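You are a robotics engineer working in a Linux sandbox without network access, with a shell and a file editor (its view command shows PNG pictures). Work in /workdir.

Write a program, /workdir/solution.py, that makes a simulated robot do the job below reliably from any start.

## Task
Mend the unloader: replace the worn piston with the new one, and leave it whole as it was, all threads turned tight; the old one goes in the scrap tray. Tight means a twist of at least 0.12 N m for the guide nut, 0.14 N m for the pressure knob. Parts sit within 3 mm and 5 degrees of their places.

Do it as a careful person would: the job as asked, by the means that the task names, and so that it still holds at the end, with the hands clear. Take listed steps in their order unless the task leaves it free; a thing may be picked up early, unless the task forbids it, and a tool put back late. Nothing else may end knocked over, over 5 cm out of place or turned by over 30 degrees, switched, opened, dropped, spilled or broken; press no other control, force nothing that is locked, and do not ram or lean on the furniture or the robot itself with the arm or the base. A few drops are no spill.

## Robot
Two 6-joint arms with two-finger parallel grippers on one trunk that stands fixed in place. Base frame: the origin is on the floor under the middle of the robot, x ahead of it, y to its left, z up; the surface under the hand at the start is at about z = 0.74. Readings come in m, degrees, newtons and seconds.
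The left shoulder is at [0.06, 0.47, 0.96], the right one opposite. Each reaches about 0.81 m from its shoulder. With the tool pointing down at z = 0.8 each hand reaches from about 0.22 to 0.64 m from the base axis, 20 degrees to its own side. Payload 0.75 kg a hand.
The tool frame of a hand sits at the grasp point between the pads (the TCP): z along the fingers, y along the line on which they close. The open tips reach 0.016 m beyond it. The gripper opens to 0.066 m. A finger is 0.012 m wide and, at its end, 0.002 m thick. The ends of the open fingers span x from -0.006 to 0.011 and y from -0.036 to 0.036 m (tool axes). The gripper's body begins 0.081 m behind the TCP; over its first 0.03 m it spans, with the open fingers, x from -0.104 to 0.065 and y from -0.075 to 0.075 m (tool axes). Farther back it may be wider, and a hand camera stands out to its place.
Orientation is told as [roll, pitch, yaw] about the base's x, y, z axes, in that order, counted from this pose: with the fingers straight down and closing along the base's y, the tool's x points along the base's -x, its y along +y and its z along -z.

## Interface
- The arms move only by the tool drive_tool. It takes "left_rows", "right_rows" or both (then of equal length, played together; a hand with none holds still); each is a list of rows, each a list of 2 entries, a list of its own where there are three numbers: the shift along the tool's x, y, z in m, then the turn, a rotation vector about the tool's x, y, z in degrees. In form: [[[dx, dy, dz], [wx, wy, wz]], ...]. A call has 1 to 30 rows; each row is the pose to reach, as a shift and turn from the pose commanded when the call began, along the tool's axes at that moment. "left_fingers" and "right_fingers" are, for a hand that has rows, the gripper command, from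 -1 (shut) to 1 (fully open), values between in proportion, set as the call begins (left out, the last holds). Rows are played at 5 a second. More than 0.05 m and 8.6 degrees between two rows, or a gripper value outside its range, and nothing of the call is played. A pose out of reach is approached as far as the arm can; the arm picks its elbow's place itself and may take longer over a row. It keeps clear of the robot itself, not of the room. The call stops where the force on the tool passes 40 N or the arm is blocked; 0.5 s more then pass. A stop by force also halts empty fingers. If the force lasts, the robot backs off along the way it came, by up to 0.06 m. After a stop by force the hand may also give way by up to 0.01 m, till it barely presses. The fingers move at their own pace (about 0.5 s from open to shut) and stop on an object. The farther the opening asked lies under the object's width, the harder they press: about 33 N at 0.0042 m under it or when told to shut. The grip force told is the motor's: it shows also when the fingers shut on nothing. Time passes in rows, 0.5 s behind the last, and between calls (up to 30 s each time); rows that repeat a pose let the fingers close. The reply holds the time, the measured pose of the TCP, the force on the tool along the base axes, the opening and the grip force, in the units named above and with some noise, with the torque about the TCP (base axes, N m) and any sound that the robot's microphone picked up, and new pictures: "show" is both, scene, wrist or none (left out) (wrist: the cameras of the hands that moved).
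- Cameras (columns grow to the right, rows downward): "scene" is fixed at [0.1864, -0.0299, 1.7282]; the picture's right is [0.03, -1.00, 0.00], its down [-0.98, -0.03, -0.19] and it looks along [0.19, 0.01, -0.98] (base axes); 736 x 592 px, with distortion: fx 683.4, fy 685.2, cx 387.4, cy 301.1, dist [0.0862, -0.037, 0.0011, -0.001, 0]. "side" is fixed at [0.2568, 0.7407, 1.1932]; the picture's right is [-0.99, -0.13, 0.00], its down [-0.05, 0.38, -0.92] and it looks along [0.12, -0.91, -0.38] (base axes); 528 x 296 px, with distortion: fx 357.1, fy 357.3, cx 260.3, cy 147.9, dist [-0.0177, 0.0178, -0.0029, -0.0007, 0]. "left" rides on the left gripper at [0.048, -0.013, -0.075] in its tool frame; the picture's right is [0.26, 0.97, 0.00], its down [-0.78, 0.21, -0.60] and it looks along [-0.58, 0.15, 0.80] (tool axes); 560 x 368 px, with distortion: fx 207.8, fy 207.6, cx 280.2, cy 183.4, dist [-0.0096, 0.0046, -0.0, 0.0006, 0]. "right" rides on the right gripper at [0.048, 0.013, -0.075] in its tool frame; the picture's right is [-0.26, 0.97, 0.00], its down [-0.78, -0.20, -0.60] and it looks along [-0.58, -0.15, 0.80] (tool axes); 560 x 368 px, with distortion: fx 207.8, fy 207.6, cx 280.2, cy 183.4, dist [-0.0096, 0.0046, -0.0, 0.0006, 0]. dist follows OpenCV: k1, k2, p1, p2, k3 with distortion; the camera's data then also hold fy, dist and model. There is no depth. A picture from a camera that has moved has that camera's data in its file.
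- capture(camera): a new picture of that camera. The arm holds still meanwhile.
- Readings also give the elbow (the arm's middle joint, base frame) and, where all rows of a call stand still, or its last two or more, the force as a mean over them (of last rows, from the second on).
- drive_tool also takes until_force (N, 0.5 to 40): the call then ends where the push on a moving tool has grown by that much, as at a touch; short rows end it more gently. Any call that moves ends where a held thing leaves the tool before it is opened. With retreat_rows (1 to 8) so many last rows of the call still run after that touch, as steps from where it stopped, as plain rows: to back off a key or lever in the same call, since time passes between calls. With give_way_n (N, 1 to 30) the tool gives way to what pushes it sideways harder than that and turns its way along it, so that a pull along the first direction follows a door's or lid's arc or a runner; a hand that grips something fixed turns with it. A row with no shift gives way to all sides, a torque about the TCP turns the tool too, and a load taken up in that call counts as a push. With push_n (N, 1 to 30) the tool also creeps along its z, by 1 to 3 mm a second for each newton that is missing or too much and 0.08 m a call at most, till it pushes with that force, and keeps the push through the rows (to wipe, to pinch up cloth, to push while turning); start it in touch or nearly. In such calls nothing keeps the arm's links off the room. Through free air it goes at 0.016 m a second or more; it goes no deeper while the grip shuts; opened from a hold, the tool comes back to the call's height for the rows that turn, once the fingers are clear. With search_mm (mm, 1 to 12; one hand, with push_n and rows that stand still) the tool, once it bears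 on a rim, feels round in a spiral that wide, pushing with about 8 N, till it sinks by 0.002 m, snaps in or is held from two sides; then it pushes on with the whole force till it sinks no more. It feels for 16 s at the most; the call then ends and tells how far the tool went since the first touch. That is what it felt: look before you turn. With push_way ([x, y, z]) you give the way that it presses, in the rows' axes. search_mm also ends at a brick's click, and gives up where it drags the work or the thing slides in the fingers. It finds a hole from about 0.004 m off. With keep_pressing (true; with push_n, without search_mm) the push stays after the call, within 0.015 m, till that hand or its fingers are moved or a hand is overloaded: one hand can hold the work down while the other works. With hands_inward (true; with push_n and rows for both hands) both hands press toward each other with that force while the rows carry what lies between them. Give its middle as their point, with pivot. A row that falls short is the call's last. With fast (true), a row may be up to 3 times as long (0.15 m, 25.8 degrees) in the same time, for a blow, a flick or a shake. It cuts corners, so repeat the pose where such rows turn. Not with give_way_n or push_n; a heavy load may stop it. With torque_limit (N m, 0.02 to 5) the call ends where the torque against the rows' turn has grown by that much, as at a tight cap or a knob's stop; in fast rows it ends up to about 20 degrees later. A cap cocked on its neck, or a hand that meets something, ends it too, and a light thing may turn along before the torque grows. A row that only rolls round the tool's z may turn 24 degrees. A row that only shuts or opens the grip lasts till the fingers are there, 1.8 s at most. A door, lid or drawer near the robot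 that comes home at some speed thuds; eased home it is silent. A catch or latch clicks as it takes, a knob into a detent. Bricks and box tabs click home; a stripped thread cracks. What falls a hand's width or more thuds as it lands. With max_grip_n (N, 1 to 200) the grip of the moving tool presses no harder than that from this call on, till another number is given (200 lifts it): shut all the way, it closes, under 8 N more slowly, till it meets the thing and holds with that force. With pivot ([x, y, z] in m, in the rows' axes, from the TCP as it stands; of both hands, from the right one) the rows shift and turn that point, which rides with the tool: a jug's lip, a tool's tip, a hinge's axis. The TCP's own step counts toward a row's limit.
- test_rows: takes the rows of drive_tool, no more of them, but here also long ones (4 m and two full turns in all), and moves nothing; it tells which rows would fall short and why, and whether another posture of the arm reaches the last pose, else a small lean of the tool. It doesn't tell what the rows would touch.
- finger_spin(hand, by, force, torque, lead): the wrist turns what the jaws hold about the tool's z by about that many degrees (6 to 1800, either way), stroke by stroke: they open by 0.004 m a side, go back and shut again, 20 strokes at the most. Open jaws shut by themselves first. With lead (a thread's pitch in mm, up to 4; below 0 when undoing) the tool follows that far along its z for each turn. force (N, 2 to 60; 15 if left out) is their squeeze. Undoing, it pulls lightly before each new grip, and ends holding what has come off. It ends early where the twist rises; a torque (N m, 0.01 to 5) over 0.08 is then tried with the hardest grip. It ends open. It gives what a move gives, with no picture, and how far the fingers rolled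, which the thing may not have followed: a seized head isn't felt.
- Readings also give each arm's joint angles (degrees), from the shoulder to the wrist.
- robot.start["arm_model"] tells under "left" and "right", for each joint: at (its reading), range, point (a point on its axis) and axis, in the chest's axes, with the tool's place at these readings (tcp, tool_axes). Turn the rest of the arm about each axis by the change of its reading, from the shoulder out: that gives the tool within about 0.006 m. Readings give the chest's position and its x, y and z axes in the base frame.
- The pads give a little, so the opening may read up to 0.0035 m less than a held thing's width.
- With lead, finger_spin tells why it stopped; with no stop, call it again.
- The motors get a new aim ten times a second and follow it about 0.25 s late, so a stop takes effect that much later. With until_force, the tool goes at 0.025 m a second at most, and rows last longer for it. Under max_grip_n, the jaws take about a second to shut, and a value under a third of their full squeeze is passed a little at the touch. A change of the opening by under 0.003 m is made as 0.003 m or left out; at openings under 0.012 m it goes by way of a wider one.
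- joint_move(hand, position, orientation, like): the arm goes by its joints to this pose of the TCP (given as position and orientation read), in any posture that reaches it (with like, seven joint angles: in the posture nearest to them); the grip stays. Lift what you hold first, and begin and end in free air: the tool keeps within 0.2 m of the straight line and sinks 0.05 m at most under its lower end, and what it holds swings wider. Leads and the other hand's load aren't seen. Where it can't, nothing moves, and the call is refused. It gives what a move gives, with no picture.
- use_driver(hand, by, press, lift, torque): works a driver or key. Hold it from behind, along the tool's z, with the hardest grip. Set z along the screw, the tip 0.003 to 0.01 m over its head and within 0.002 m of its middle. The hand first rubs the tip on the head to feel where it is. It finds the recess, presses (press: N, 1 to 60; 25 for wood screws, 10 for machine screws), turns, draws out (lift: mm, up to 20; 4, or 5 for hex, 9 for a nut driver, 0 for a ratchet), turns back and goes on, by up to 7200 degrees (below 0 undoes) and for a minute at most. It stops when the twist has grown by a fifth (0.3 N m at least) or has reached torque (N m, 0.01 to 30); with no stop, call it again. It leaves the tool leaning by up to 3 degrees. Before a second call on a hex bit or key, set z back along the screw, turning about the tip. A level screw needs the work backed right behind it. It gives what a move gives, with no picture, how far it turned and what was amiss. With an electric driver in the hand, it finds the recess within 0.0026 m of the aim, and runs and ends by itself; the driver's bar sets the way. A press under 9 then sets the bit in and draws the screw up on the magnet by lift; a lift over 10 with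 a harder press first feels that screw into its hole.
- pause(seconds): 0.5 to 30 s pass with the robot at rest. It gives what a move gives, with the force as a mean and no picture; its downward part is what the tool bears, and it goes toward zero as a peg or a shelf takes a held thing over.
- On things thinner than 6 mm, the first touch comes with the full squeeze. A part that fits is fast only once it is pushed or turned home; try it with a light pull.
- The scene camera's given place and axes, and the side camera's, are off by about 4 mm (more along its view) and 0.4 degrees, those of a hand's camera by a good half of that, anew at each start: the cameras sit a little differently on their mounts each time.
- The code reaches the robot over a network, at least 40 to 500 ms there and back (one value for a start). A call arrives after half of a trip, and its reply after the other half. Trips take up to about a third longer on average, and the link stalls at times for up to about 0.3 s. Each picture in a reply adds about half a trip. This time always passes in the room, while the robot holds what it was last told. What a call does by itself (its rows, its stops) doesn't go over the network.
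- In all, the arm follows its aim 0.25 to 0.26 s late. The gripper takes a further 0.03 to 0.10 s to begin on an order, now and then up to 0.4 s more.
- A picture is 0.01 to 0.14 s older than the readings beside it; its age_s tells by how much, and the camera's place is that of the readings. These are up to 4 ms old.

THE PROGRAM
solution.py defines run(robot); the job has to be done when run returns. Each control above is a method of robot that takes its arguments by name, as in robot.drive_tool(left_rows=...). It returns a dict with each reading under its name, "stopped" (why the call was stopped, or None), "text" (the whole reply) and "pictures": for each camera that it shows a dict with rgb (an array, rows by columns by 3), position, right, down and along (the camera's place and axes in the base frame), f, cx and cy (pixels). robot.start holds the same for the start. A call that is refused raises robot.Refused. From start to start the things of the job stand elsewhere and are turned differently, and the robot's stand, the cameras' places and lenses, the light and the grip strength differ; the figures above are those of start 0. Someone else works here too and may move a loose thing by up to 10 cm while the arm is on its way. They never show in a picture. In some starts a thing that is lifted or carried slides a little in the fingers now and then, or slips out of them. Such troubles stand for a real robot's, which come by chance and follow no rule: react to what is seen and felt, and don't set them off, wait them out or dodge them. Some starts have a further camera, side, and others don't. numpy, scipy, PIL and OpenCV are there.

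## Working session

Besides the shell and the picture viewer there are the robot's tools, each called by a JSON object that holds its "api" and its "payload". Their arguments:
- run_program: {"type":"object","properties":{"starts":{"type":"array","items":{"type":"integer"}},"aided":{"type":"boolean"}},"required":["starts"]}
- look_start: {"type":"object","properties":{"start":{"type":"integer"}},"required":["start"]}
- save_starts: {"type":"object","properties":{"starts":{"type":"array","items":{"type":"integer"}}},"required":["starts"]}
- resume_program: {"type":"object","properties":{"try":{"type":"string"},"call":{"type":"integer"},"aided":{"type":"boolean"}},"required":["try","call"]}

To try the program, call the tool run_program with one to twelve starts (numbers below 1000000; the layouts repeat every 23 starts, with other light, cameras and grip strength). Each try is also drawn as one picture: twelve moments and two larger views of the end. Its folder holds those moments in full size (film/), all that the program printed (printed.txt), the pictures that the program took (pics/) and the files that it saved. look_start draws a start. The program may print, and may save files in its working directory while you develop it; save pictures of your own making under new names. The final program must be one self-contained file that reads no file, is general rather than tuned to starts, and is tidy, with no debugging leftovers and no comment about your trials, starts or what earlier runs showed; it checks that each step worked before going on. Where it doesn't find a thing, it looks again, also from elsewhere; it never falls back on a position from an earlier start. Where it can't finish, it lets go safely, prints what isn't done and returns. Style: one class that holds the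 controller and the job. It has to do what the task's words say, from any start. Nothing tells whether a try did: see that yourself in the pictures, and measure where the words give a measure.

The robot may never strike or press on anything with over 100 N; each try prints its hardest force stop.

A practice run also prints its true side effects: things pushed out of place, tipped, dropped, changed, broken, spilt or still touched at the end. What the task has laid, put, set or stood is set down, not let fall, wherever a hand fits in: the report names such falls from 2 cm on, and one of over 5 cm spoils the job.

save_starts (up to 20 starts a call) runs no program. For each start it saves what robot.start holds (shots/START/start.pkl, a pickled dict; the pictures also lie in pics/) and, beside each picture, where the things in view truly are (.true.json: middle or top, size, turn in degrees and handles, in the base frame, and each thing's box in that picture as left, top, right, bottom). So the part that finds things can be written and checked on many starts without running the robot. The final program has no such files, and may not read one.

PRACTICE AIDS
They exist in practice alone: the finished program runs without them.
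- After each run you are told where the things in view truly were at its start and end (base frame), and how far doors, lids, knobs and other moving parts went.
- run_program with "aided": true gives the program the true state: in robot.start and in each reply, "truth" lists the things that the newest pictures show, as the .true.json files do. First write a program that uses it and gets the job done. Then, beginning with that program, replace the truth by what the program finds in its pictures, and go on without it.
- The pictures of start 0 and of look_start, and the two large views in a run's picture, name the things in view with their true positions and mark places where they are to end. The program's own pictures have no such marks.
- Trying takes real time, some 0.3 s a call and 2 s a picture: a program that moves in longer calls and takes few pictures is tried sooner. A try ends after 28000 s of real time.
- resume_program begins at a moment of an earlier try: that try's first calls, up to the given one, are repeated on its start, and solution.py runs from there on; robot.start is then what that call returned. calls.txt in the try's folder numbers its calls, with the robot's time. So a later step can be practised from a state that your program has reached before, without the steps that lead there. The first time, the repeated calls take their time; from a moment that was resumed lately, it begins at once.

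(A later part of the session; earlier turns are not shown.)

View /workdir/v/a.png

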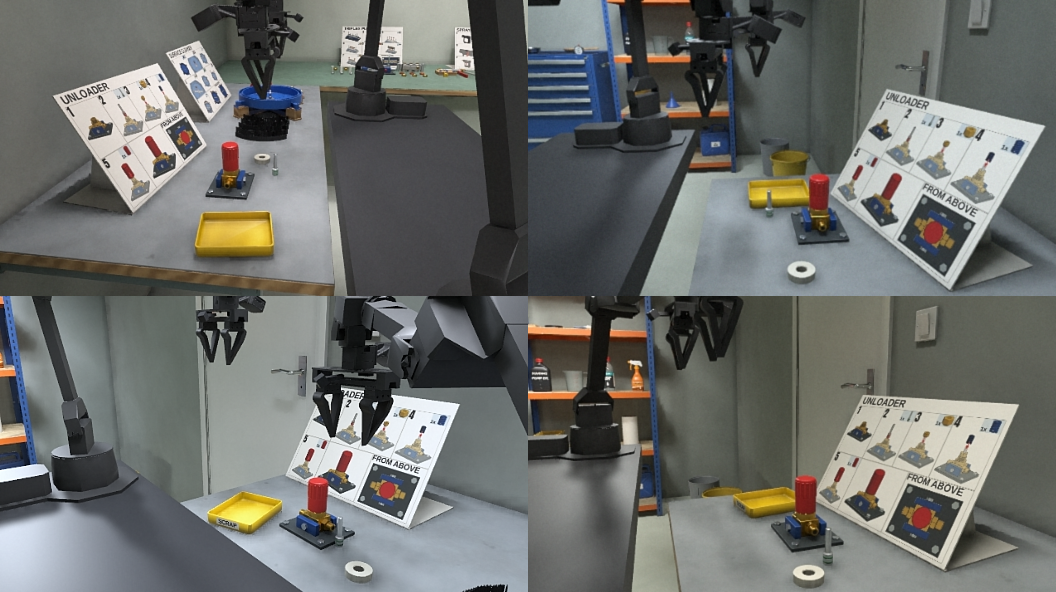

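```bash
cd /workdir && ls && wc -l *.py && cat core.py
```

```text
__pycache__
core.py
dev.py
kin.py
pics
runs
shots
solution.py
start0
t1.py
t2.py
t3.py
t4.py
t5.py
t6.py
t7.py
t8.py
t9.py
tools.py
trk.py
v
views.pkl
views2.pkl
  459 core.py
   53 dev.py
   26 kin.py
   33 solution.py
   28 t1.py
   13 t2.py
   24 t3.py
   41 t4.py
   31 t5.py
   26 t6.py
   52 t7.py
   17 t8.py
    9 t9.py
   76 tools.py
  127 trk.py
 1015 total
from types import SimpleNamespace as Record

import cv2
import numpy as np
from scipy.ndimage import gaussian_filter1d, map_coordinates
from scipy.spatial import ConvexHull
from scipy.spatial.transform import Rotation

inv, norm = np.linalg.inv, np.linalg.norm
MM, DEG = 0.001, np.pi / 180
HANDS = ("left", "right")
TABLE = 0.74
DOWN = np.diag([-1.0, 1.0, -1.0])
JOINTS = [0, 1, 3, 4, 5, 6]


def spin(vector):
    return cv2.Rodrigues(np.asarray(vector, float))[0]


def frame(place=(0, 0, 0), axes=np.eye(3)):
    pose = np.eye(4)
    pose[:3, :3], pose[:3, 3] = axes, place
    return pose


def nudge(x):
    return frame(x[:3], spin(x[3:6]))


def carry(pose, points):
    return np.asarray(points) @ pose[:3, :3].T + pose[:3, 3]


def gap(goal, pose):
    turn = Rotation.from_matrix(goal[:3, :3] @ pose[:3, :3].T).as_rotvec()
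    return np.r_[goal[:3, 3] - pose[:3, 3], turn]


def shifted(pose, step):
    return frame(pose[:3, 3] + step[:3], pose[:3, :3] if len(step) == 3 else spin(step[3:]) @ pose[:3, :3])


def squared(axes):
    u, _, v = np.linalg.svd(np.array(axes, float).T)
    return u @ v


def pointing(place, yaw, lean=0.0):
    return frame(place, spin([0, 0, yaw]) @ spin([0, -lean, 0]) @ DOWN)


def solid(corners, tone, edged=True):
    corners = np.asarray(corners, float)
    hull = ConvexHull(corners)
    planes, face = np.unique(np.round(hull.equations, 7) + 0.0, axis=0, return_inverse=True)
    edges = [(tri[k - 1], tri[k - 2], face[i], face[near[k]])
             for i, (tri, near) in enumerate(zip(hull.simplices, hull.neighbors))
             for k in range(3) if near[k] > i and face[i] != face[near[k]]]
    return Record(corners=corners, planes=planes, edges=np.array(edges), tone=tone, edged=edged)


def block(xs, ys, zs, tone, edged=True):
    return solid([[x * MM, y * MM, z * MM] for x in xs for y in ys for z in zs], tone, edged)


def lathe(profile, tone, edged=True, sides=32, pose=np.eye(4)):
    a = np.arange(sides) * 2 * np.pi / sides
    rings = [np.c_[r * np.cos(a), r * np.sin(a), np.full(sides, z)] for r, z in profile]
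    return solid(carry(pose, np.concatenate(rings) * MM), tone, edged)


def placed(solids, pose, edged=True):
    out = []
    for s in solids:
        normals = s.planes[:, :3] @ pose[:3, :3].T
        out.append(Record(corners=carry(pose, s.corners), planes=np.c_[normals, s.planes[:, 3] - normals @ pose[:3, 3]],
                          edges=s.edges, tone=s.tone, edged=s.edged and edged))
    return out


PORTS = frame((0, 0, 26), spin([np.pi / 2, 0, 0]))
PORTS[:3, 3] *= MM
VALVE = [block((-52, 52), (-65, 65), (0, 8), "dark"),
         block((19.5, 32.8), (-29.8, 29.8), (8, 33.7), "blue"),
         block((-32.8, -19.5), (-29.8, 29.8), (8, 33.7), "blue"),
         block((-19.4, 19.4), (-22.2, 22.2), (8, 39.3), "brass"),
         lathe([(12.4, -33.3), (12.4, 33.3)], "brass", True, 6, PORTS),
         lathe([(7.5, -47.4), (7.5, 47.4)], "brass", True, 16, PORTS),
         lathe([(20, 30), (20, 52)], "brass", False),
         block((-39, 39), (-8, 8), (13, 29), "light", False)]
VALVE += [lathe([(7.2, 8), (7.2, 13.9)], "light", True, 12, frame((x * MM, y * MM, 0)))
          for x in (-40.8, 40.8) for y in (-53.8, 53.8)]
KNOB = [lathe([(19.9, 0), (19.9, 26)], "red"), lathe([(20.6, 26), (20.6, 61.7), (16.3, 66)], "red")]
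EDGE_BIAS = {"dark": -0.45, "blue": -0.5, "brass": -0.1, "red": 0.1, "light": -1.05}


def finger_solids(opening, tone, margin=0.0, length=20):
    out = []
    for side in (1, -1):
        rings = []
        for z in (16.3 + margin, -length):
            t = (16.3 - z) / 36.3
            xs = (8.7 + 7.3 * t + margin, -1.1 - 12.7 * t - margin)
            ys = (3.4 * t - margin, 1.8 + 15.7 * t + margin)
            rings += [[x * MM, side * (opening / 2 + y * MM) - 0.5 * MM, z * MM] for x in xs for y in ys]
        out.append(solid(rings, tone, margin == 0))
    return out


def make_view(picture):
    rgb = picture["rgb"].astype(np.float32)
    light = rgb.mean(2)
    plain = (light > 50) & (light < 240) & (np.ptp(rgb, axis=2) < 0.3 * light)
    colour = rgb / np.median(rgb[plain] / light[plain][:, None], 0) / np.median(light[plain])
    r, g, b = np.moveaxis(colour, 2, 0)
    grey = colour.mean(2)
    tones = {"dark": -grey, "tip": -grey, "light": grey, "blue": 2 * (b - r), "brass": 1.5 * (g - b),
             "red": 1.5 * (r - 2 * g + b).clip(0)}
    lens = np.array([[picture["f"], 0, picture["cx"]], [0, picture.get("fy", picture["f"]), picture["cy"]], [0, 0, 1]])
    pose = frame(picture["position"], squared([picture["right"], picture["down"], picture["along"]]))
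    return Record(pose=pose, lens=lens, dist=np.array(picture.get("dist", [0] * 5), float), rgb=picture["rgb"],
                  colour=colour, tones=tones, cover=[])


def project(view, points):
    x, y = (points[:, :2] / np.maximum(points[:, 2:], 1e-4)).T
    k1, k2, p1, p2, k3 = view.dist
    q = np.minimum(x * x + y * y, 4)
    s = 1 + q * (k1 + q * (k2 + q * k3))
    bent = np.c_[x * s + 2 * p1 * x * y + p2 * (q + 2 * x * x), y * s + p1 * (q + 2 * y * y) + 2 * p2 * x * y]
    return bent * np.diag(view.lens)[:2] + view.lens[:2, 2]


def rays(view, pixels):
    flat = cv2.undistortPoints(np.asarray(pixels, float).reshape(-1, 1, 2), view.lens, view.dist)[:, 0]
    return np.c_[flat, np.ones(len(flat))]


def first_hit(solids, ways):
    nearest, which = np.full(len(ways), np.inf), np.full(len(ways), -1)
    for i, s in enumerate(solids):
        slope = ways @ s.planes[:, :3].T
        slope[np.abs(slope) < 1e-12] = 1e-12
        reach = -s.planes[:, 3] / slope
        enter, leave = np.where(slope < 0, reach, 0).max(1), np.where(slope > 0, reach, np.inf).min(1)
        hit = (enter < leave) & (enter < nearest)
        nearest[hit], which[hit] = enter[hit], i
    return which


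def outline(view, solids, spacing=2.0):
    parts = [np.zeros((0, 8))]
    for i, s in enumerate(solids):
        if not s.edged or s.corners[:, 2].min() < 0.005:
            continue
        front = s.planes[:, 3] > 0
        rim = s.edges[front[s.edges[:, 2]] != front[s.edges[:, 3]]]
        a, b = s.corners[rim[:, 0]], s.corners[rim[:, 1]]
        length = norm(project(view, a) - project(view, b), axis=1).clip(1e-6, 900)
        run = np.cumsum(length)
        stops = np.arange(spacing / 2, length.sum(), spacing)
        k = np.searchsorted(run, stops).clip(0, len(run) - 1)
        points = b[k] + (a[k] - b[k]) * ((run[k] - stops) / length[k])[:, None]
        pixels = project(view, points)
        normal = (project(view, points + 1e-3 * (b[k] - a[k])) - pixels)[:, ::-1] * [1, -1]
        normal /= norm(normal, axis=1)[:, None] + 1e-15
        normal *= np.sign(np.sum(normal * (pixels - project(view, s.corners.mean(0)[None])), 1))[:, None]
        parts.append(np.c_[np.full(len(k), i), points, pixels, normal])
    found = np.concatenate(parts)
    found = found[((found[:, 4:6] > 3) & (found[:, 4:6] < np.array(view.rgb.shape[1::-1]) - 4)).all(1)]
    tones = np.array([s.tone for s in solids] + ["table"])
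    own = tones[found[:, 0].astype(int)]
    if len(found):
        inside, outside = (first_hit(solids, rays(view, found[:, 4:6] + d * found[:, 6:8])) for d in (-1.5, 2.0))
        clear = ((inside == found[:, 0]) & (tones[outside] != own) & (tones[outside] != "finger")
                 & ((own != "dark") | (outside < 0)))
        found, own = found[clear], own[clear]
    return Record(points=found[:, 1:4], pixels=found[:, 4:6], normals=found[:, 6:8], tones=own)


def seek_edges(view, rim, reach):
    steps = np.arange(-reach - 2, reach + 2.01, 0.5)
    track = rim.pixels[:, None] + steps[None, :, None] * rim.normals[:, None]
    profile = np.zeros(track.shape[:2])
    for tone in set(rim.tones):
        own = rim.tones == tone
        profile[own] = map_coordinates(view.tones[tone], [track[own][..., 1], track[own][..., 0]], order=1, mode="nearest")
    fall = -2 * gaussian_filter1d(profile, 1.4, axis=1, order=1, mode="nearest")
    inner = fall[:, 4:-4]
    peak = (inner >= fall[:, 3:-5]) & (inner >= fall[:, 5:-3])
    merit = (np.minimum(inner, 0.08) + 0.2 * inner) * np.exp(-0.5 * (steps[4:-4] / reach) ** 2)
    k = np.where(peak, merit, -1).argmax(1) + 4
    row = np.arange(len(k))
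    a, b, c = fall[row, k - 1], fall[row, k], fall[row, k + 1]
    offset = steps[k] + np.clip(0.25 * (a - c) / np.minimum(a - 2 * b + c, -1e-9), -0.5, 0.5)
    bias = np.array([EDGE_BIAS.get(tone, 0.0) for tone in rim.tones])
    return offset - bias, peak[row, k - 4] * np.clip((b - 0.015) / 0.05, 0, 1)


def fit(views, model, pose, spread, reaches=(6, 4, 2.5, 2), start=np.zeros(6)):
    """pose @ nudge(x)"""
    prior, x = np.diag(1 / np.square(spread)), np.array(start, float)
    for reach in reaches:
        seen = []
        for view in views:
            to_camera = inv(view.pose) @ pose @ nudge(x)
            rim = outline(view, placed(model, to_camera) + view.cover)
            if len(rim.points):
                offset, weight = seek_edges(view, rim, reach)
                seen.append((view, rim, carry(inv(to_camera), rim.points), offset, weight))
        if not seen:
            return Record(pose=pose, x=x, count=0, share=0.0, information=prior, seen=[])

        def misses(x):
            return np.concatenate([
                np.sum((project(view, carry(inv(view.pose) @ pose @ nudge(x), points)) - rim.pixels) * rim.normals, 1) - offset
                for view, rim, points, offset, _ in seen])

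        trust = np.concatenate([s[4] for s in seen])
        for _ in range(4):
            miss = misses(x)
            slope = np.stack([(misses(x + 1e-6 * e) - miss) / 1e-6 for e in np.eye(6)], 1)
            weight = trust / (1 + (3 * miss / reach) ** 2) ** 2
            information = slope.T @ (slope * weight[:, None]) + prior
            x = x - np.linalg.solve(information, slope.T @ (weight * miss) + prior @ x)
    good = (np.abs(misses(x)) < 1) & (trust > 0.3)
    return Record(pose=pose @ nudge(x), x=x, count=int(good.sum()), share=good.mean(), information=information, seen=seen, good=good)


def best_shifts(view, model, pose, motions, count, apart):
    """motions: n x 4 x 4 in camera frame"""
    rim = outline(view, placed(model, inv(view.pose) @ pose) + view.cover, 3.0)
    score = np.zeros(len(motions))
    height, width = view.rgb.shape[:2]
    for tone in set(rim.tones):
        own = rim.tones == tone
        down, across = np.gradient(cv2.GaussianBlur(view.tones[tone], (0, 0), 1.8))
        points = np.einsum("kij,nj->kni", motions[:, :3, :3], rim.points[own]) + motions[:, None, :3, 3]
        u, v = project(view, points.reshape(-1, 3)).round().astype(int).T.reshape(2, len(motions), -1)
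        x, y = u.clip(0, width - 1), v.clip(0, height - 1)
        fall = -(across[y, x] * rim.normals[own, 0] + down[y, x] * rim.normals[own, 1])
        fall /= np.hypot(across[y, x], down[y, x]) + 0.02
        score += (np.sign(fall) * fall ** 2 * (x == u) * (y == v)).sum(1)
    centre = carry(inv(view.pose), pose[:3, 3])
    where = project(view, motions[:, :3, :3] @ centre + motions[:, :3, 3])
    best = []
    for _ in range(count):
        k = score.argmax()
        best.append(view.pose @ motions[k] @ inv(view.pose) @ pose)
        score[norm(where - where[k], axis=1) < apart] = -np.inf
    return best


def pans(span, step):
    grid = np.arange(-span, span + 1e-9, step)
    return np.array([frame(axes=spin([a, b, 0])) for a in grid for b in grid])


# error vector: joint zeros 0:6, camera mount 6:12, base 12:18, sag 18:21
ERROR_SPREAD = np.r_[[0.8 * DEG] * 3, [2.5 * DEG] * 3, [2.5 * MM] * 3, [0.25 * DEG] * 3,
                     [10 * MM] * 2, 3 * MM, [0.3 * DEG] * 2, 1 * DEG, [0.4 * DEG] * 3]


def make_arm(start, hand):
    model = start["arm_model"][hand]
    chest = frame(start["chest position"], squared(start["chest axes"]))
    axes = np.array(model["axis"])[JOINTS] @ chest[:3, :3].T
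    return Record(zero=np.radians(model["at"])[JOINTS], limits=np.radians(model["range"])[JOINTS],
                  points=carry(chest, model["point"])[JOINTS], axes=axes / norm(axes, axis=1)[:, None],
                  tool=chest @ frame(model["tcp"], squared(model["tool_axes"])),
                  error=np.zeros(len(ERROR_SPREAD)), aim=None, doubt=1.0, sightings=[], mount=None, fingers=None)


def chain(arm, angles):
    pose, points, axes = np.eye(4), [], []
    for point, axis, turn in zip(arm.points, arm.axes, angles - arm.zero):
        points.append(carry(pose, point))
        axes.append(pose[:3, :3] @ axis)
        rotation = spin(axis * turn)
        pose = pose @ frame(point - rotation @ point, rotation)
    pose = pose @ arm.tool
    axes = np.array(axes)
    return pose, np.r_[np.cross(axes, pose[:3, 3] - points).T, axes.T]


def true_chain(arm, angles, error=None):
    error = arm.error if error is None else error
    lever = chain(arm, angles)[1][2]
    bent = angles + error[:6]
    bent[[1, 2, 4]] += error[18:21] * lever[[1, 2, 4]] / [0.55, 0.3, 0.2]
    pose, slope = chain(arm, bent)
    base = frame(arm.points[1]) @ nudge(error[12:18]) @ frame(-arm.points[1])
    return base @ pose, slope


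def solve(arm, goal, angles, kinematics=true_chain):
    angles = angles.copy()
    low, high = (arm.limits + np.array([[3, -3], [3, -3], [6, -3], [3, -3], [3, -3], [3, -3]]) * DEG).T
    for _ in range(40):
        pose, slope = kinematics(arm, angles)
        miss = gap(goal, pose)
        if np.abs(miss).max() < 2e-6:
            break
        step = np.linalg.solve(slope.T @ slope + 1e-6 * np.eye(6), slope.T @ miss)
        angles = np.clip(angles + step / max(1, np.abs(step).max() / 0.3), low, high)
    return angles, np.abs(miss).max() < 1e-4


def camera_pose(arm, angles, error=None):
    error = arm.error if error is None else error
    return true_chain(arm, angles, error)[0] @ nudge(error[6:12]) @ arm.mount


def recalibrate(arm, valve):
    def misses(error):
        out = [error / ERROR_SPREAD]
        if arm.fingers:
            out.append(arm.fingers[1] @ (error[6:12] - arm.fingers[0]))
        for angles, seen, weight in arm.sightings:
            miss = weight @ gap(inv(seen) @ inv(camera_pose(arm, angles, error)) @ valve, np.eye(4))
            out.append(miss / (1 + miss @ miss / 30) ** 0.25)
        return np.concatenate(out)

    for _ in range(4):
        miss = misses(arm.error)
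        slope = np.stack([(misses(arm.error + 1e-3 * e) - miss) / 1e-3 for e in np.diag(ERROR_SPREAD)], 1)
        arm.error = arm.error - ERROR_SPREAD * np.linalg.lstsq(slope, miss, rcond=None)[0]


def whitener(covariance):
    return inv(np.linalg.cholesky(covariance))


class Base:
    def __init__(self, robot):
        self.robot, self.now = robot, robot.start
        self.arms = {hand: make_arm(robot.start, hand) for hand in HANDS}
        for hand, arm in self.arms.items():
            arm.aim = self.angles(hand)
            arm.mount = inv(self.reading(hand)) @ make_view(robot.start["pictures"][hand]).pose

    def call(self, name, **arguments):
        reply = getattr(self.robot, name)(**arguments)
        if "left_position" in reply:
            self.now = reply
        return reply

    def reading(self, hand):
        axes = Rotation.from_euler("xyz", self.now[hand + "_orientation"], degrees=True).as_matrix()
        return frame(self.now[hand + "_position"], axes @ DOWN)

    def angles(self, hand):
        told = np.radians(self.now[hand + "_joint angles"])[JOINTS]
        pose, slope = chain(self.arms[hand], told)
        weight = np.r_[[1 / (0.1 * MM)] * 3, [1 / (0.05 * DEG)] * 3]
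        rows = np.r_[slope * weight[:, None], np.eye(6) / (0.06 * DEG)]
        return told + np.linalg.lstsq(rows, np.r_[gap(self.reading(hand), pose) * weight, np.zeros(6)], rcond=None)[0]

    def pose(self, hand):
        return true_chain(self.arms[hand], self.angles(hand))[0]

    def band(self, hand, angles):
        lever = abs(chain(self.arms[hand], angles)[1][2, 1])
        return np.array([[-0.15, -0.15 - 1.7 * lever, -0.35, -0.2, -0.2, -0.2], [0.15, 0.1 + 0.9 * lever, 0.35, 0.2, 0.2, 0.2]]) * DEG

    def send(self, hand, aims, grip=None, **options):
        arm = self.arms[hand]
        origin = inv(chain(arm, arm.aim)[0])
        steps = [gap(origin @ chain(arm, aim)[0], np.eye(4)) for aim in aims]
        if grip is not None:
            options[hand + "_fingers"] = float(np.clip(grip / 0.033 - 1, -1, 1))
        rows = [[step[:3].tolist(), np.degrees(step[3:]).tolist()] for step in steps]
        reply = self.call("drive_tool", **{hand + "_rows": rows}, **options)
        arm.aim = aims[-1].copy()
        if reply["stopped"]:
            arm.aim, arm.doubt = self.angles(hand), 1.0
        return reply

    def play(self, hand, poses, free=True, relax=True, **options):
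        arm, before = self.arms[hand], self.angles(hand)
        angles, slack, aims = before, arm.aim - before, []
        for pose in poses:
            target = solve(arm, pose, angles)[0]
            low, high = self.band(hand, target)
            slack = np.clip(slack, low, high)
            share = np.clip((target - angles) / (0.15 * DEG), -1, 1)
            slack = slack + np.abs(share) * (np.where(share > 0, high, low) - slack)
            angles = target
            aims.append(angles + slack)
        reply = self.send(hand, aims + [aims[-1]] * 2 + [angles] * relax, **options)
        arm.doubt += (np.abs(angles - before)[1:5].max() / (10 * DEG)) ** 2 + 0.05
        if free and not reply["stopped"]:
            gain = arm.doubt / (arm.doubt + 1)
            arm.aim += gain * (self.angles(hand) - angles)
            arm.doubt *= 1 - gain
        return reply

    def line(self, start, goal, pace=0.03, turn=7 * DEG):
        way = gap(goal, start)
        count = max(norm(way[:3]) / pace, norm(way[3:]) / turn)
        if count <= 1:
            return [goal]
        count = int(np.ceil(count)) + 1
        parts = np.r_[0.5, np.ones(count - 2), 0.5].cumsum() / (count - 1)
        return [shifted(start, way * part) for part in parts]

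    def move(self, hand, goal, pace=0.03, **options):
        poses = self.line(self.pose(hand), goal, pace)
        for k in range(0, len(poses), 27):
            reply = self.play(hand, poses[k:k + 27], **options)
        return reply

    def settle(self, hand, goal, within=0.6 * MM, tries=8):
        for k in range(tries):
            miss = gap(goal, self.pose(hand))
            if norm(miss[:2]) < within and abs(miss[2]) < 2 * within and norm(miss[3:]) < within * 15:
                break
            self.move(hand, goal)
        return k

    def look(self, camera):
        picture = self.call("capture", camera=camera)["pictures"][camera]
        return self.view_of(camera, picture)

    def view_of(self, camera, picture):
        view = make_view(picture)
        if camera in HANDS:
            arm = self.arms[camera]
            view.angles = solve(arm, view.pose @ inv(arm.mount), self.angles(camera), chain)[0]
            view.pose = camera_pose(arm, view.angles)
            view.tool = true_chain(arm, view.angles)[0]
            view.opening = self.now[camera + "_opening"]
            view.cover = placed(finger_solids(view.opening, "finger", 1.2, 50), inv(view.pose) @ view.tool)
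        return view

    def calibrate_mount(self, hand, view):
        arm = self.arms[hand]
        view = Record(**{**vars(view), "pose": arm.mount, "cover": []})
        model = finger_solids(view.opening, "tip", 0, 14)
        grid = np.arange(-8, 8.1, 0.5) * MM
        slides = np.array([frame((a, b, 0)) for a in grid for b in grid])
        fits = [fit([view], model, np.eye(4), ERROR_SPREAD[6:12], start=gap(guess, np.eye(4)))
                for guess in best_shifts(view, model, np.eye(4), slides, 2, 4)]
        found = max(fits, key=lambda f: f.count)
        arm.fingers = (-found.x, whitener(inv(found.information) + np.diag(np.square([0.3 * MM] * 3 + [0.2 * DEG] * 3))))
        recalibrate(arm, np.eye(4))
        return found

    def calibrate(self, hand, view, model):
        arm = self.arms[hand]
        span = 0.16 if not arm.sightings else 0.06
        guesses = best_shifts(view, model, self.valve, pans(span, 0.008), 2, 6)
        found = max((fit([view], model, guess, [0.02] * 3 + [0.1] * 3) for guess in guesses), key=lambda f: f.count)
        if found.count > 80 and found.share > 0.6:
            noise = inv(found.information) + np.diag(np.square([0.3 * MM] * 3 + [0.15 * DEG] * 3))
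            arm.sightings.append((view.angles, inv(view.pose) @ found.pose, whitener(noise)))
            recalibrate(arm, self.valve)
        return found
```

```bash
cd /workdir && cat dev.py && cat tools.py && cat solution.py
```

```text
import sys, pickle, os, time
import numpy as np, cv2
from core import *
np.set_printoptions(precision=2,suppress=True,linewidth=200)
class Dev(Base):
    def __init__(s,robot,state=None):
        s.f=open('dev.txt','w',buffering=1); s.n=0; s.calls=[]; s.np=0; s.t0=time.time()
        if state:
            d=pickle.load(open(state,'rb')); s.__dict__.update(d); s.robot=robot; s.now=robot.start
            for h,a in s.arms.items():
                if not hasattr(a,'aim'): a.aim=s.angles(h)+a.slack; a.doubt=3.
        else: super().__init__(robot)
    def log(s,*a): print(f'[{s.n} {s.now["time"]:.0f}s {time.time()-s.t0:.0f}r]',*a,file=s.f)
    def call(s,name,**k):
        r=super().call(name,**k); s.n+=1
        if 'truth' in r and r['truth']: s.truth=r['truth']
        extra=[l for l in r['text'].split('\n') if not l.startswith(('left_','right_','time','chest','taken','left joints','right joints'))]
        if extra: s.log(name,{a:b for a,b in k.items() if 'rows' not in a},'>>',' | '.join(extra))
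        return r
    def save(s,name):
        pickle.dump({k:v for k,v in s.__dict__.items() if k not in('robot','f','now','calls','t0')},open(f'state_{name}.pkl','wb')); s.log('saved',name)
    def where(s,h,tag=''):
        T=s.pose(h); z=T[:3,2]
        s.log(tag,'tcp',(T[:3,3]-s.valve[:3,3])*1000,'tilt',np.degrees(z[:2]),'yaw %.0f'%np.degrees(np.arctan2(-T[0,1],T[1,1])),'open %.1f'%(s.now[h+'_opening']*1000),'grip',s.now[h+'_grip_force'],'F',s.now[h+'_wrist_force'],'M',s.now[h+'_wrist_torque'],'elbow %.0f'%s.now[h+'_joint angles'][3])
    def things(s,*names):
        for t in s.truth:
            if 'centre' in t and (any(n in t['name'] for n in names) if names else t['name'] not in ('brush strip','leaflet','scrap tray','piston collar')): s.log('   ',t['name'],(np.array(t['centre'])-s.valve[:3,3])*1000,t['size'],'yaw',t['yaw'],'tilt',t['tilt'],t['foot_top_z'])
    def draw(s,found,name,z=3):
        k=0
        for i,(view,rim,pts,off,w) in enumerate(found.seen):
            im=cv2.resize(view.rgb[...,::-1],None,fx=z,fy=z,interpolation=cv2.INTER_CUBIC)
            for p,ok in zip(project(view,carry(inv(view.pose)@found.pose,pts)),found.good[k:]):
                cv2.circle(im,tuple(((p+.5)*z-.5).round().astype(int)),1,(0,255,0) if ok else (0,0,255),-1)
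            k+=len(pts); cv2.imwrite(f'{name}_{i}.jpg',im)
    def roll(s,h,by,step=23.9,**o):
        n=int(np.ceil(abs(by)/step)); q=s.arms[h].aim
        r=s.call('drive_tool',**{h+'_rows':[[[0,0,0],[0,0,by*(i+1)/n]] for i in range(n)]},**o)
        s.arms[h].aim=s.angles(h) if r['stopped'] else q+np.eye(6)[5]*by*DEG
        return r
    def jaws(s,h,opening,force=None,n=1):
        return s.send(h,[s.arms[h].aim]*n,opening,**({'max_grip_n':force} if force else {}))
    def yaw(s,h): P=s.pose(h); return np.arctan2(-P[0,1],P[1,1])
    def to(s,h,p,yaw=None,fine=False,lean=0,**o):
        G=pointing(s.valve[:3,3]+np.array(p)*MM,s.yaw(h) if yaw is None else yaw*DEG,lean*DEG); s.move(h,G,**o)
        if fine: s.settle(h,G,0.7*MM,5)
        s.where(h,str(np.round(p,1).tolist()))
    def j6(s,h): return s.now[h+'_joint angles'][6]
    def views(s,h,tag,c=(0,0),zs=(130,110,110,90,70),which=range(5)):
        out=[]
        for i in which:
            (yaw,back,lean),z=((45,0,0),(0,40,10),(90,40,10),(45,60,25),(0,80,45))[i],zs[i]
            a=np.radians(yaw); s.to(h,[c[0]-back*np.cos(a),c[1]-back*np.sin(a),z],yaw,lean=lean); v=s.look(h); v.tones=v.colour=None; out.append(v)
        pickle.dump((out,s.valve),open(f'views_{tag}.pkl','wb'))
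import numpy as np, cv2, json, pickle, glob, os
def load(p):
    return cv2.imread(p)
def crop(p, box, s, out, interp=cv2.INTER_CUBIC):
    im=cv2.imread(p) if isinstance(p,str) else p
    x0,y0,x1,y1=box
    c=im[max(0,y0):y1,max(0,x0):x1]
    c=cv2.resize(c,None,fx=s,fy=s,interpolation=interp)
    if out: cv2.imwrite(out,c)
    return c
def grid(ims, n, out, labels=None):
    h=max(i.shape[0] for i in ims); w=max(i.shape[1] for i in ims)
    rows=(len(ims)+n-1)//n
    G=np.zeros((rows*h,n*w,3),np.uint8)
    for k,i in enumerate(ims):
        r,c=divmod(k,n)
        G[r*h:r*h+i.shape[0],c*w:c*w+i.shape[1]]=i
        if labels: cv2.putText(G,str(labels[k]),(c*w+4,r*h+16),cv2.FONT_HERSHEY_SIMPLEX,0.55,(0,255,255),2)
    cv2.imwrite(out,G)
from scipy.spatial.transform import Rotation as Rot
np.set_printoptions(precision=4,suppress=True,linewidth=200)
R0=np.diag([-1.,1,-1])
class Cam:
    def __init__(s,p):
        s.p=np.array(p['position'],float); R=np.array([p['right'],p['down'],p['along']],float).T
        u,_,v=np.linalg.svd(R); s.R=u@v
        s.K=np.array([[p['f'],0,p['cx']],[0,p.get('fy',p['f']),p['cy']],[0,0,1.]]); s.d=np.array(p.get('dist',[0]*5),float)
        s.rgb=p.get('rgb')
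    def proj(s,X):
        X=(np.asarray(X,float).reshape(-1,3)-s.p)@s.R
        return cv2.projectPoints(X,np.zeros(3),np.zeros(3),s.K,s.d)[0][:,0]
    def ray(s,uv):
        n=cv2.undistortPoints(np.asarray(uv,float).reshape(-1,1,2),s.K,s.d)[:,0]
        return np.c_[n,np.ones(len(n))]@s.R.T
    def at(s,uv,z):
        r=s.ray(uv); return s.p+r*((z-s.p[2])/r[:,2])[:,None]
    def ortho(s,c,z,half,res=0.0004):
        g=np.arange(-half,half,res); Y,X=np.meshgrid(-g,-g)
        P=np.stack([X+c[0],Y+c[1],np.full_like(X,z)],-1)
        uv=s.proj(P).reshape(len(g),len(g),2).astype(np.float32)
        return cv2.remap(s.rgb,uv[...,0],uv[...,1],cv2.INTER_CUBIC)
def start(i): return pickle.load(open(f'/workdir/shots/{i}/start.pkl','rb'))
def truth(i):
    T={}
    for f in glob.glob(f'/workdir/shots/{i}/pics/*.true.json'):
        for t in json.load(open(f))['things']:
            if 'centre' in t: T[t['name']]=t
    return T
def pic(f):
    p=json.load(open(f[:-4]+'.json')); p['rgb']=cv2.imread(f)[...,::-1].copy(); return p
def plot(series,W=700,H=400,title=''):
    im=np.full((H,W,3),255,np.uint8)
    X=np.concatenate([np.asarray(s[0],float) for s in series]); Y=np.concatenate([np.asarray(s[1],float) for s in series])
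    x0,x1,y0,y1=X.min(),X.max()+1e-9,Y.min(),Y.max()+1e-9
    f=lambda x,y:(int(50+(x-x0)/(x1-x0)*(W-60)),int(H-25-(y-y0)/(y1-y0)*(H-45)))
    for t in np.linspace(0,1,6):
        y=y0+t*(y1-y0); cv2.line(im,f(x0,y),f(x1,y),(225,225,225)); cv2.putText(im,'%.2f'%y,(0,f(x0,y)[1]),0,.38,(0,0,0))
        x=x0+t*(x1-x0); cv2.line(im,f(x,y0),f(x,y1),(225,225,225)); cv2.putText(im,'%.2f'%x,(f(x,y0)[0]-15,H-8),0,.38,(0,0,0))
    cols=[(0,0,200),(200,0,0),(0,150,0),(0,140,255),(150,0,150),(100,100,0),(0,0,0)]
    for i,s in enumerate(series):
        P=[f(x,y) for x,y in zip(s[0],s[1])]
        if len(s)<3:
            for a,b in zip(P,P[1:]): cv2.line(im,a,b,cols[i%7],1,cv2.LINE_AA)
        for p in P: cv2.circle(im,p,2,cols[i%7],-1)
    cv2.putText(im,title,(60,14),0,.5,(0,0,0)); return im
def section(view,base,zr=(30,115),half=30,res=0.125):
    import core
    c=view.pose[:3,3]-base; u=np.array([-c[1],c[0],0]); u/=np.linalg.norm(u)
    a=np.arange(-half,half,res); z=np.arange(zr[1],zr[0],-res); A,Z=np.meshgrid(a,z)
    P=base+(A[...,None]*u+Z[...,None]*np.array([0,0,1]))*1e-3
    uv=core.project(view,core.carry(np.linalg.inv(view.pose),P.reshape(-1,3))).reshape(*A.shape,2).astype(np.float32)
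    im=cv2.remap(np.ascontiguousarray(view.rgb[...,::-1]),uv[...,0],uv[...,1],cv2.INTER_CUBIC)
    for zz in range(int(np.ceil(zr[0]/5)*5),zr[1],5):
        y=int((zr[1]-zz)/res); cv2.line(im,(0,y),(25,y),(0,255,255)); cv2.putText(im,str(zz),(27,y+4),0,.4,(0,255,255))
        for aa in range(-25,26,5): cv2.circle(im,(int((aa+half)/res),y),1,(255,255,0) if aa else (0,0,255),-1)
    return im
import sys; sys.path.insert(0,'/workdir')
from dev import *
def run(robot):
    s=Dev(robot,'/workdir/runs/015_start0/state_m.pkl'); h='right'; k=s.valve[:3,3]
    s.roll(h,6); s.where(h); s.roll(h,-4); s.jaws(h,0.04); s.to(h,[0,0,135]); s.to(h,[-9,-101,135],45); s.to(h,[-9,-101,60],45); s.look(h); s.things('spring')
    s.to(h,[-9,-101,27],45,True,pace=0.01); s.jaws(h,0,15); s.where(h,'shut'); s.look(h)
    z0=(s.pose(h)[2,3]-TABLE)*1000
    s.to(h,[-9,-101,145]); s.to(h,[0,0,z0+110],45); s.look(h); s.things('spring')
    for r,a in ((2,45),(2,135),(3,225),(3,315),(0,0)):
        x,y=r*np.cos(a*DEG),r*np.sin(a*DEG); s.log('---',r,a)
        s.to(h,[x,y,z0+108],46,True); s.to(h,[x,y,z0+96],46,pace=0.004,free=False); s.look(h); s.things('spring')
        if r: s.to(h,[x,y,z0+112],46)
    s.to(h,[0,0,z0+77],46,pace=0.005,free=False); s.jaws(h,0.04); s.to(h,[0,0,140]); s.jaws(h,0.064); s.look(h); s.things('spring')
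    s.to(h,[42,-139,140],45); s.to(h,[42,-139,100],45); s.look(h); s.things('knob'); s.to(h,[42,-139,45],45,True,pace=0.015); s.jaws(h,0,25); s.where(h,'shut'); s.look(h)
    z0=(s.pose(h)[2,3]-TABLE)*1000
    s.to(h,[42,-139,z0+120]); s.to(h,[0,0,z0+118],45); s.look(h); s.things('knob'); s.save('n')
    for r,a in ((3,45),(3,135),(0,0)):
        x,y=r*np.cos(a*DEG),r*np.sin(a*DEG); s.log('---',r,a)
        s.to(h,[x,y,z0+116],46,True)
        for z in (95,72,60,55): s.to(h,[x,y,z0+z],46,pace=0.006,free=False)
        s.look(h); s.things('knob')
        if r: s.to(h,[x,y,z0+116],46)
    s.save('o')
    z=z0+58
    for i in range(8):
        s.to(h,[0,0,z],free=False); s.jaws(h,0.054); s.roll(h,-165-s.j6(h)); s.to(h,[0,0,z],None,True); s.jaws(h,0,20); s.where(h,'shut')
        j=s.j6(h); r=s.roll(h,330,torque_limit=0.08); s.where(h,'rolled %.0f'%(s.j6(h)-j)); s.look(h); s.things('knob')
        if r['stopped']: break
        z=(s.pose(h)[2,3]-TABLE)*1000
    s.save('p'); s.jaws(h,0,200)
    for i in range(30):
        s.roll(h,3); s.where(h,'j6 %.1f aim %.1f'%(s.j6(h),s.arms[h].aim[5]/DEG))
        if i%5==4: s.look(h); s.things('knob')
```

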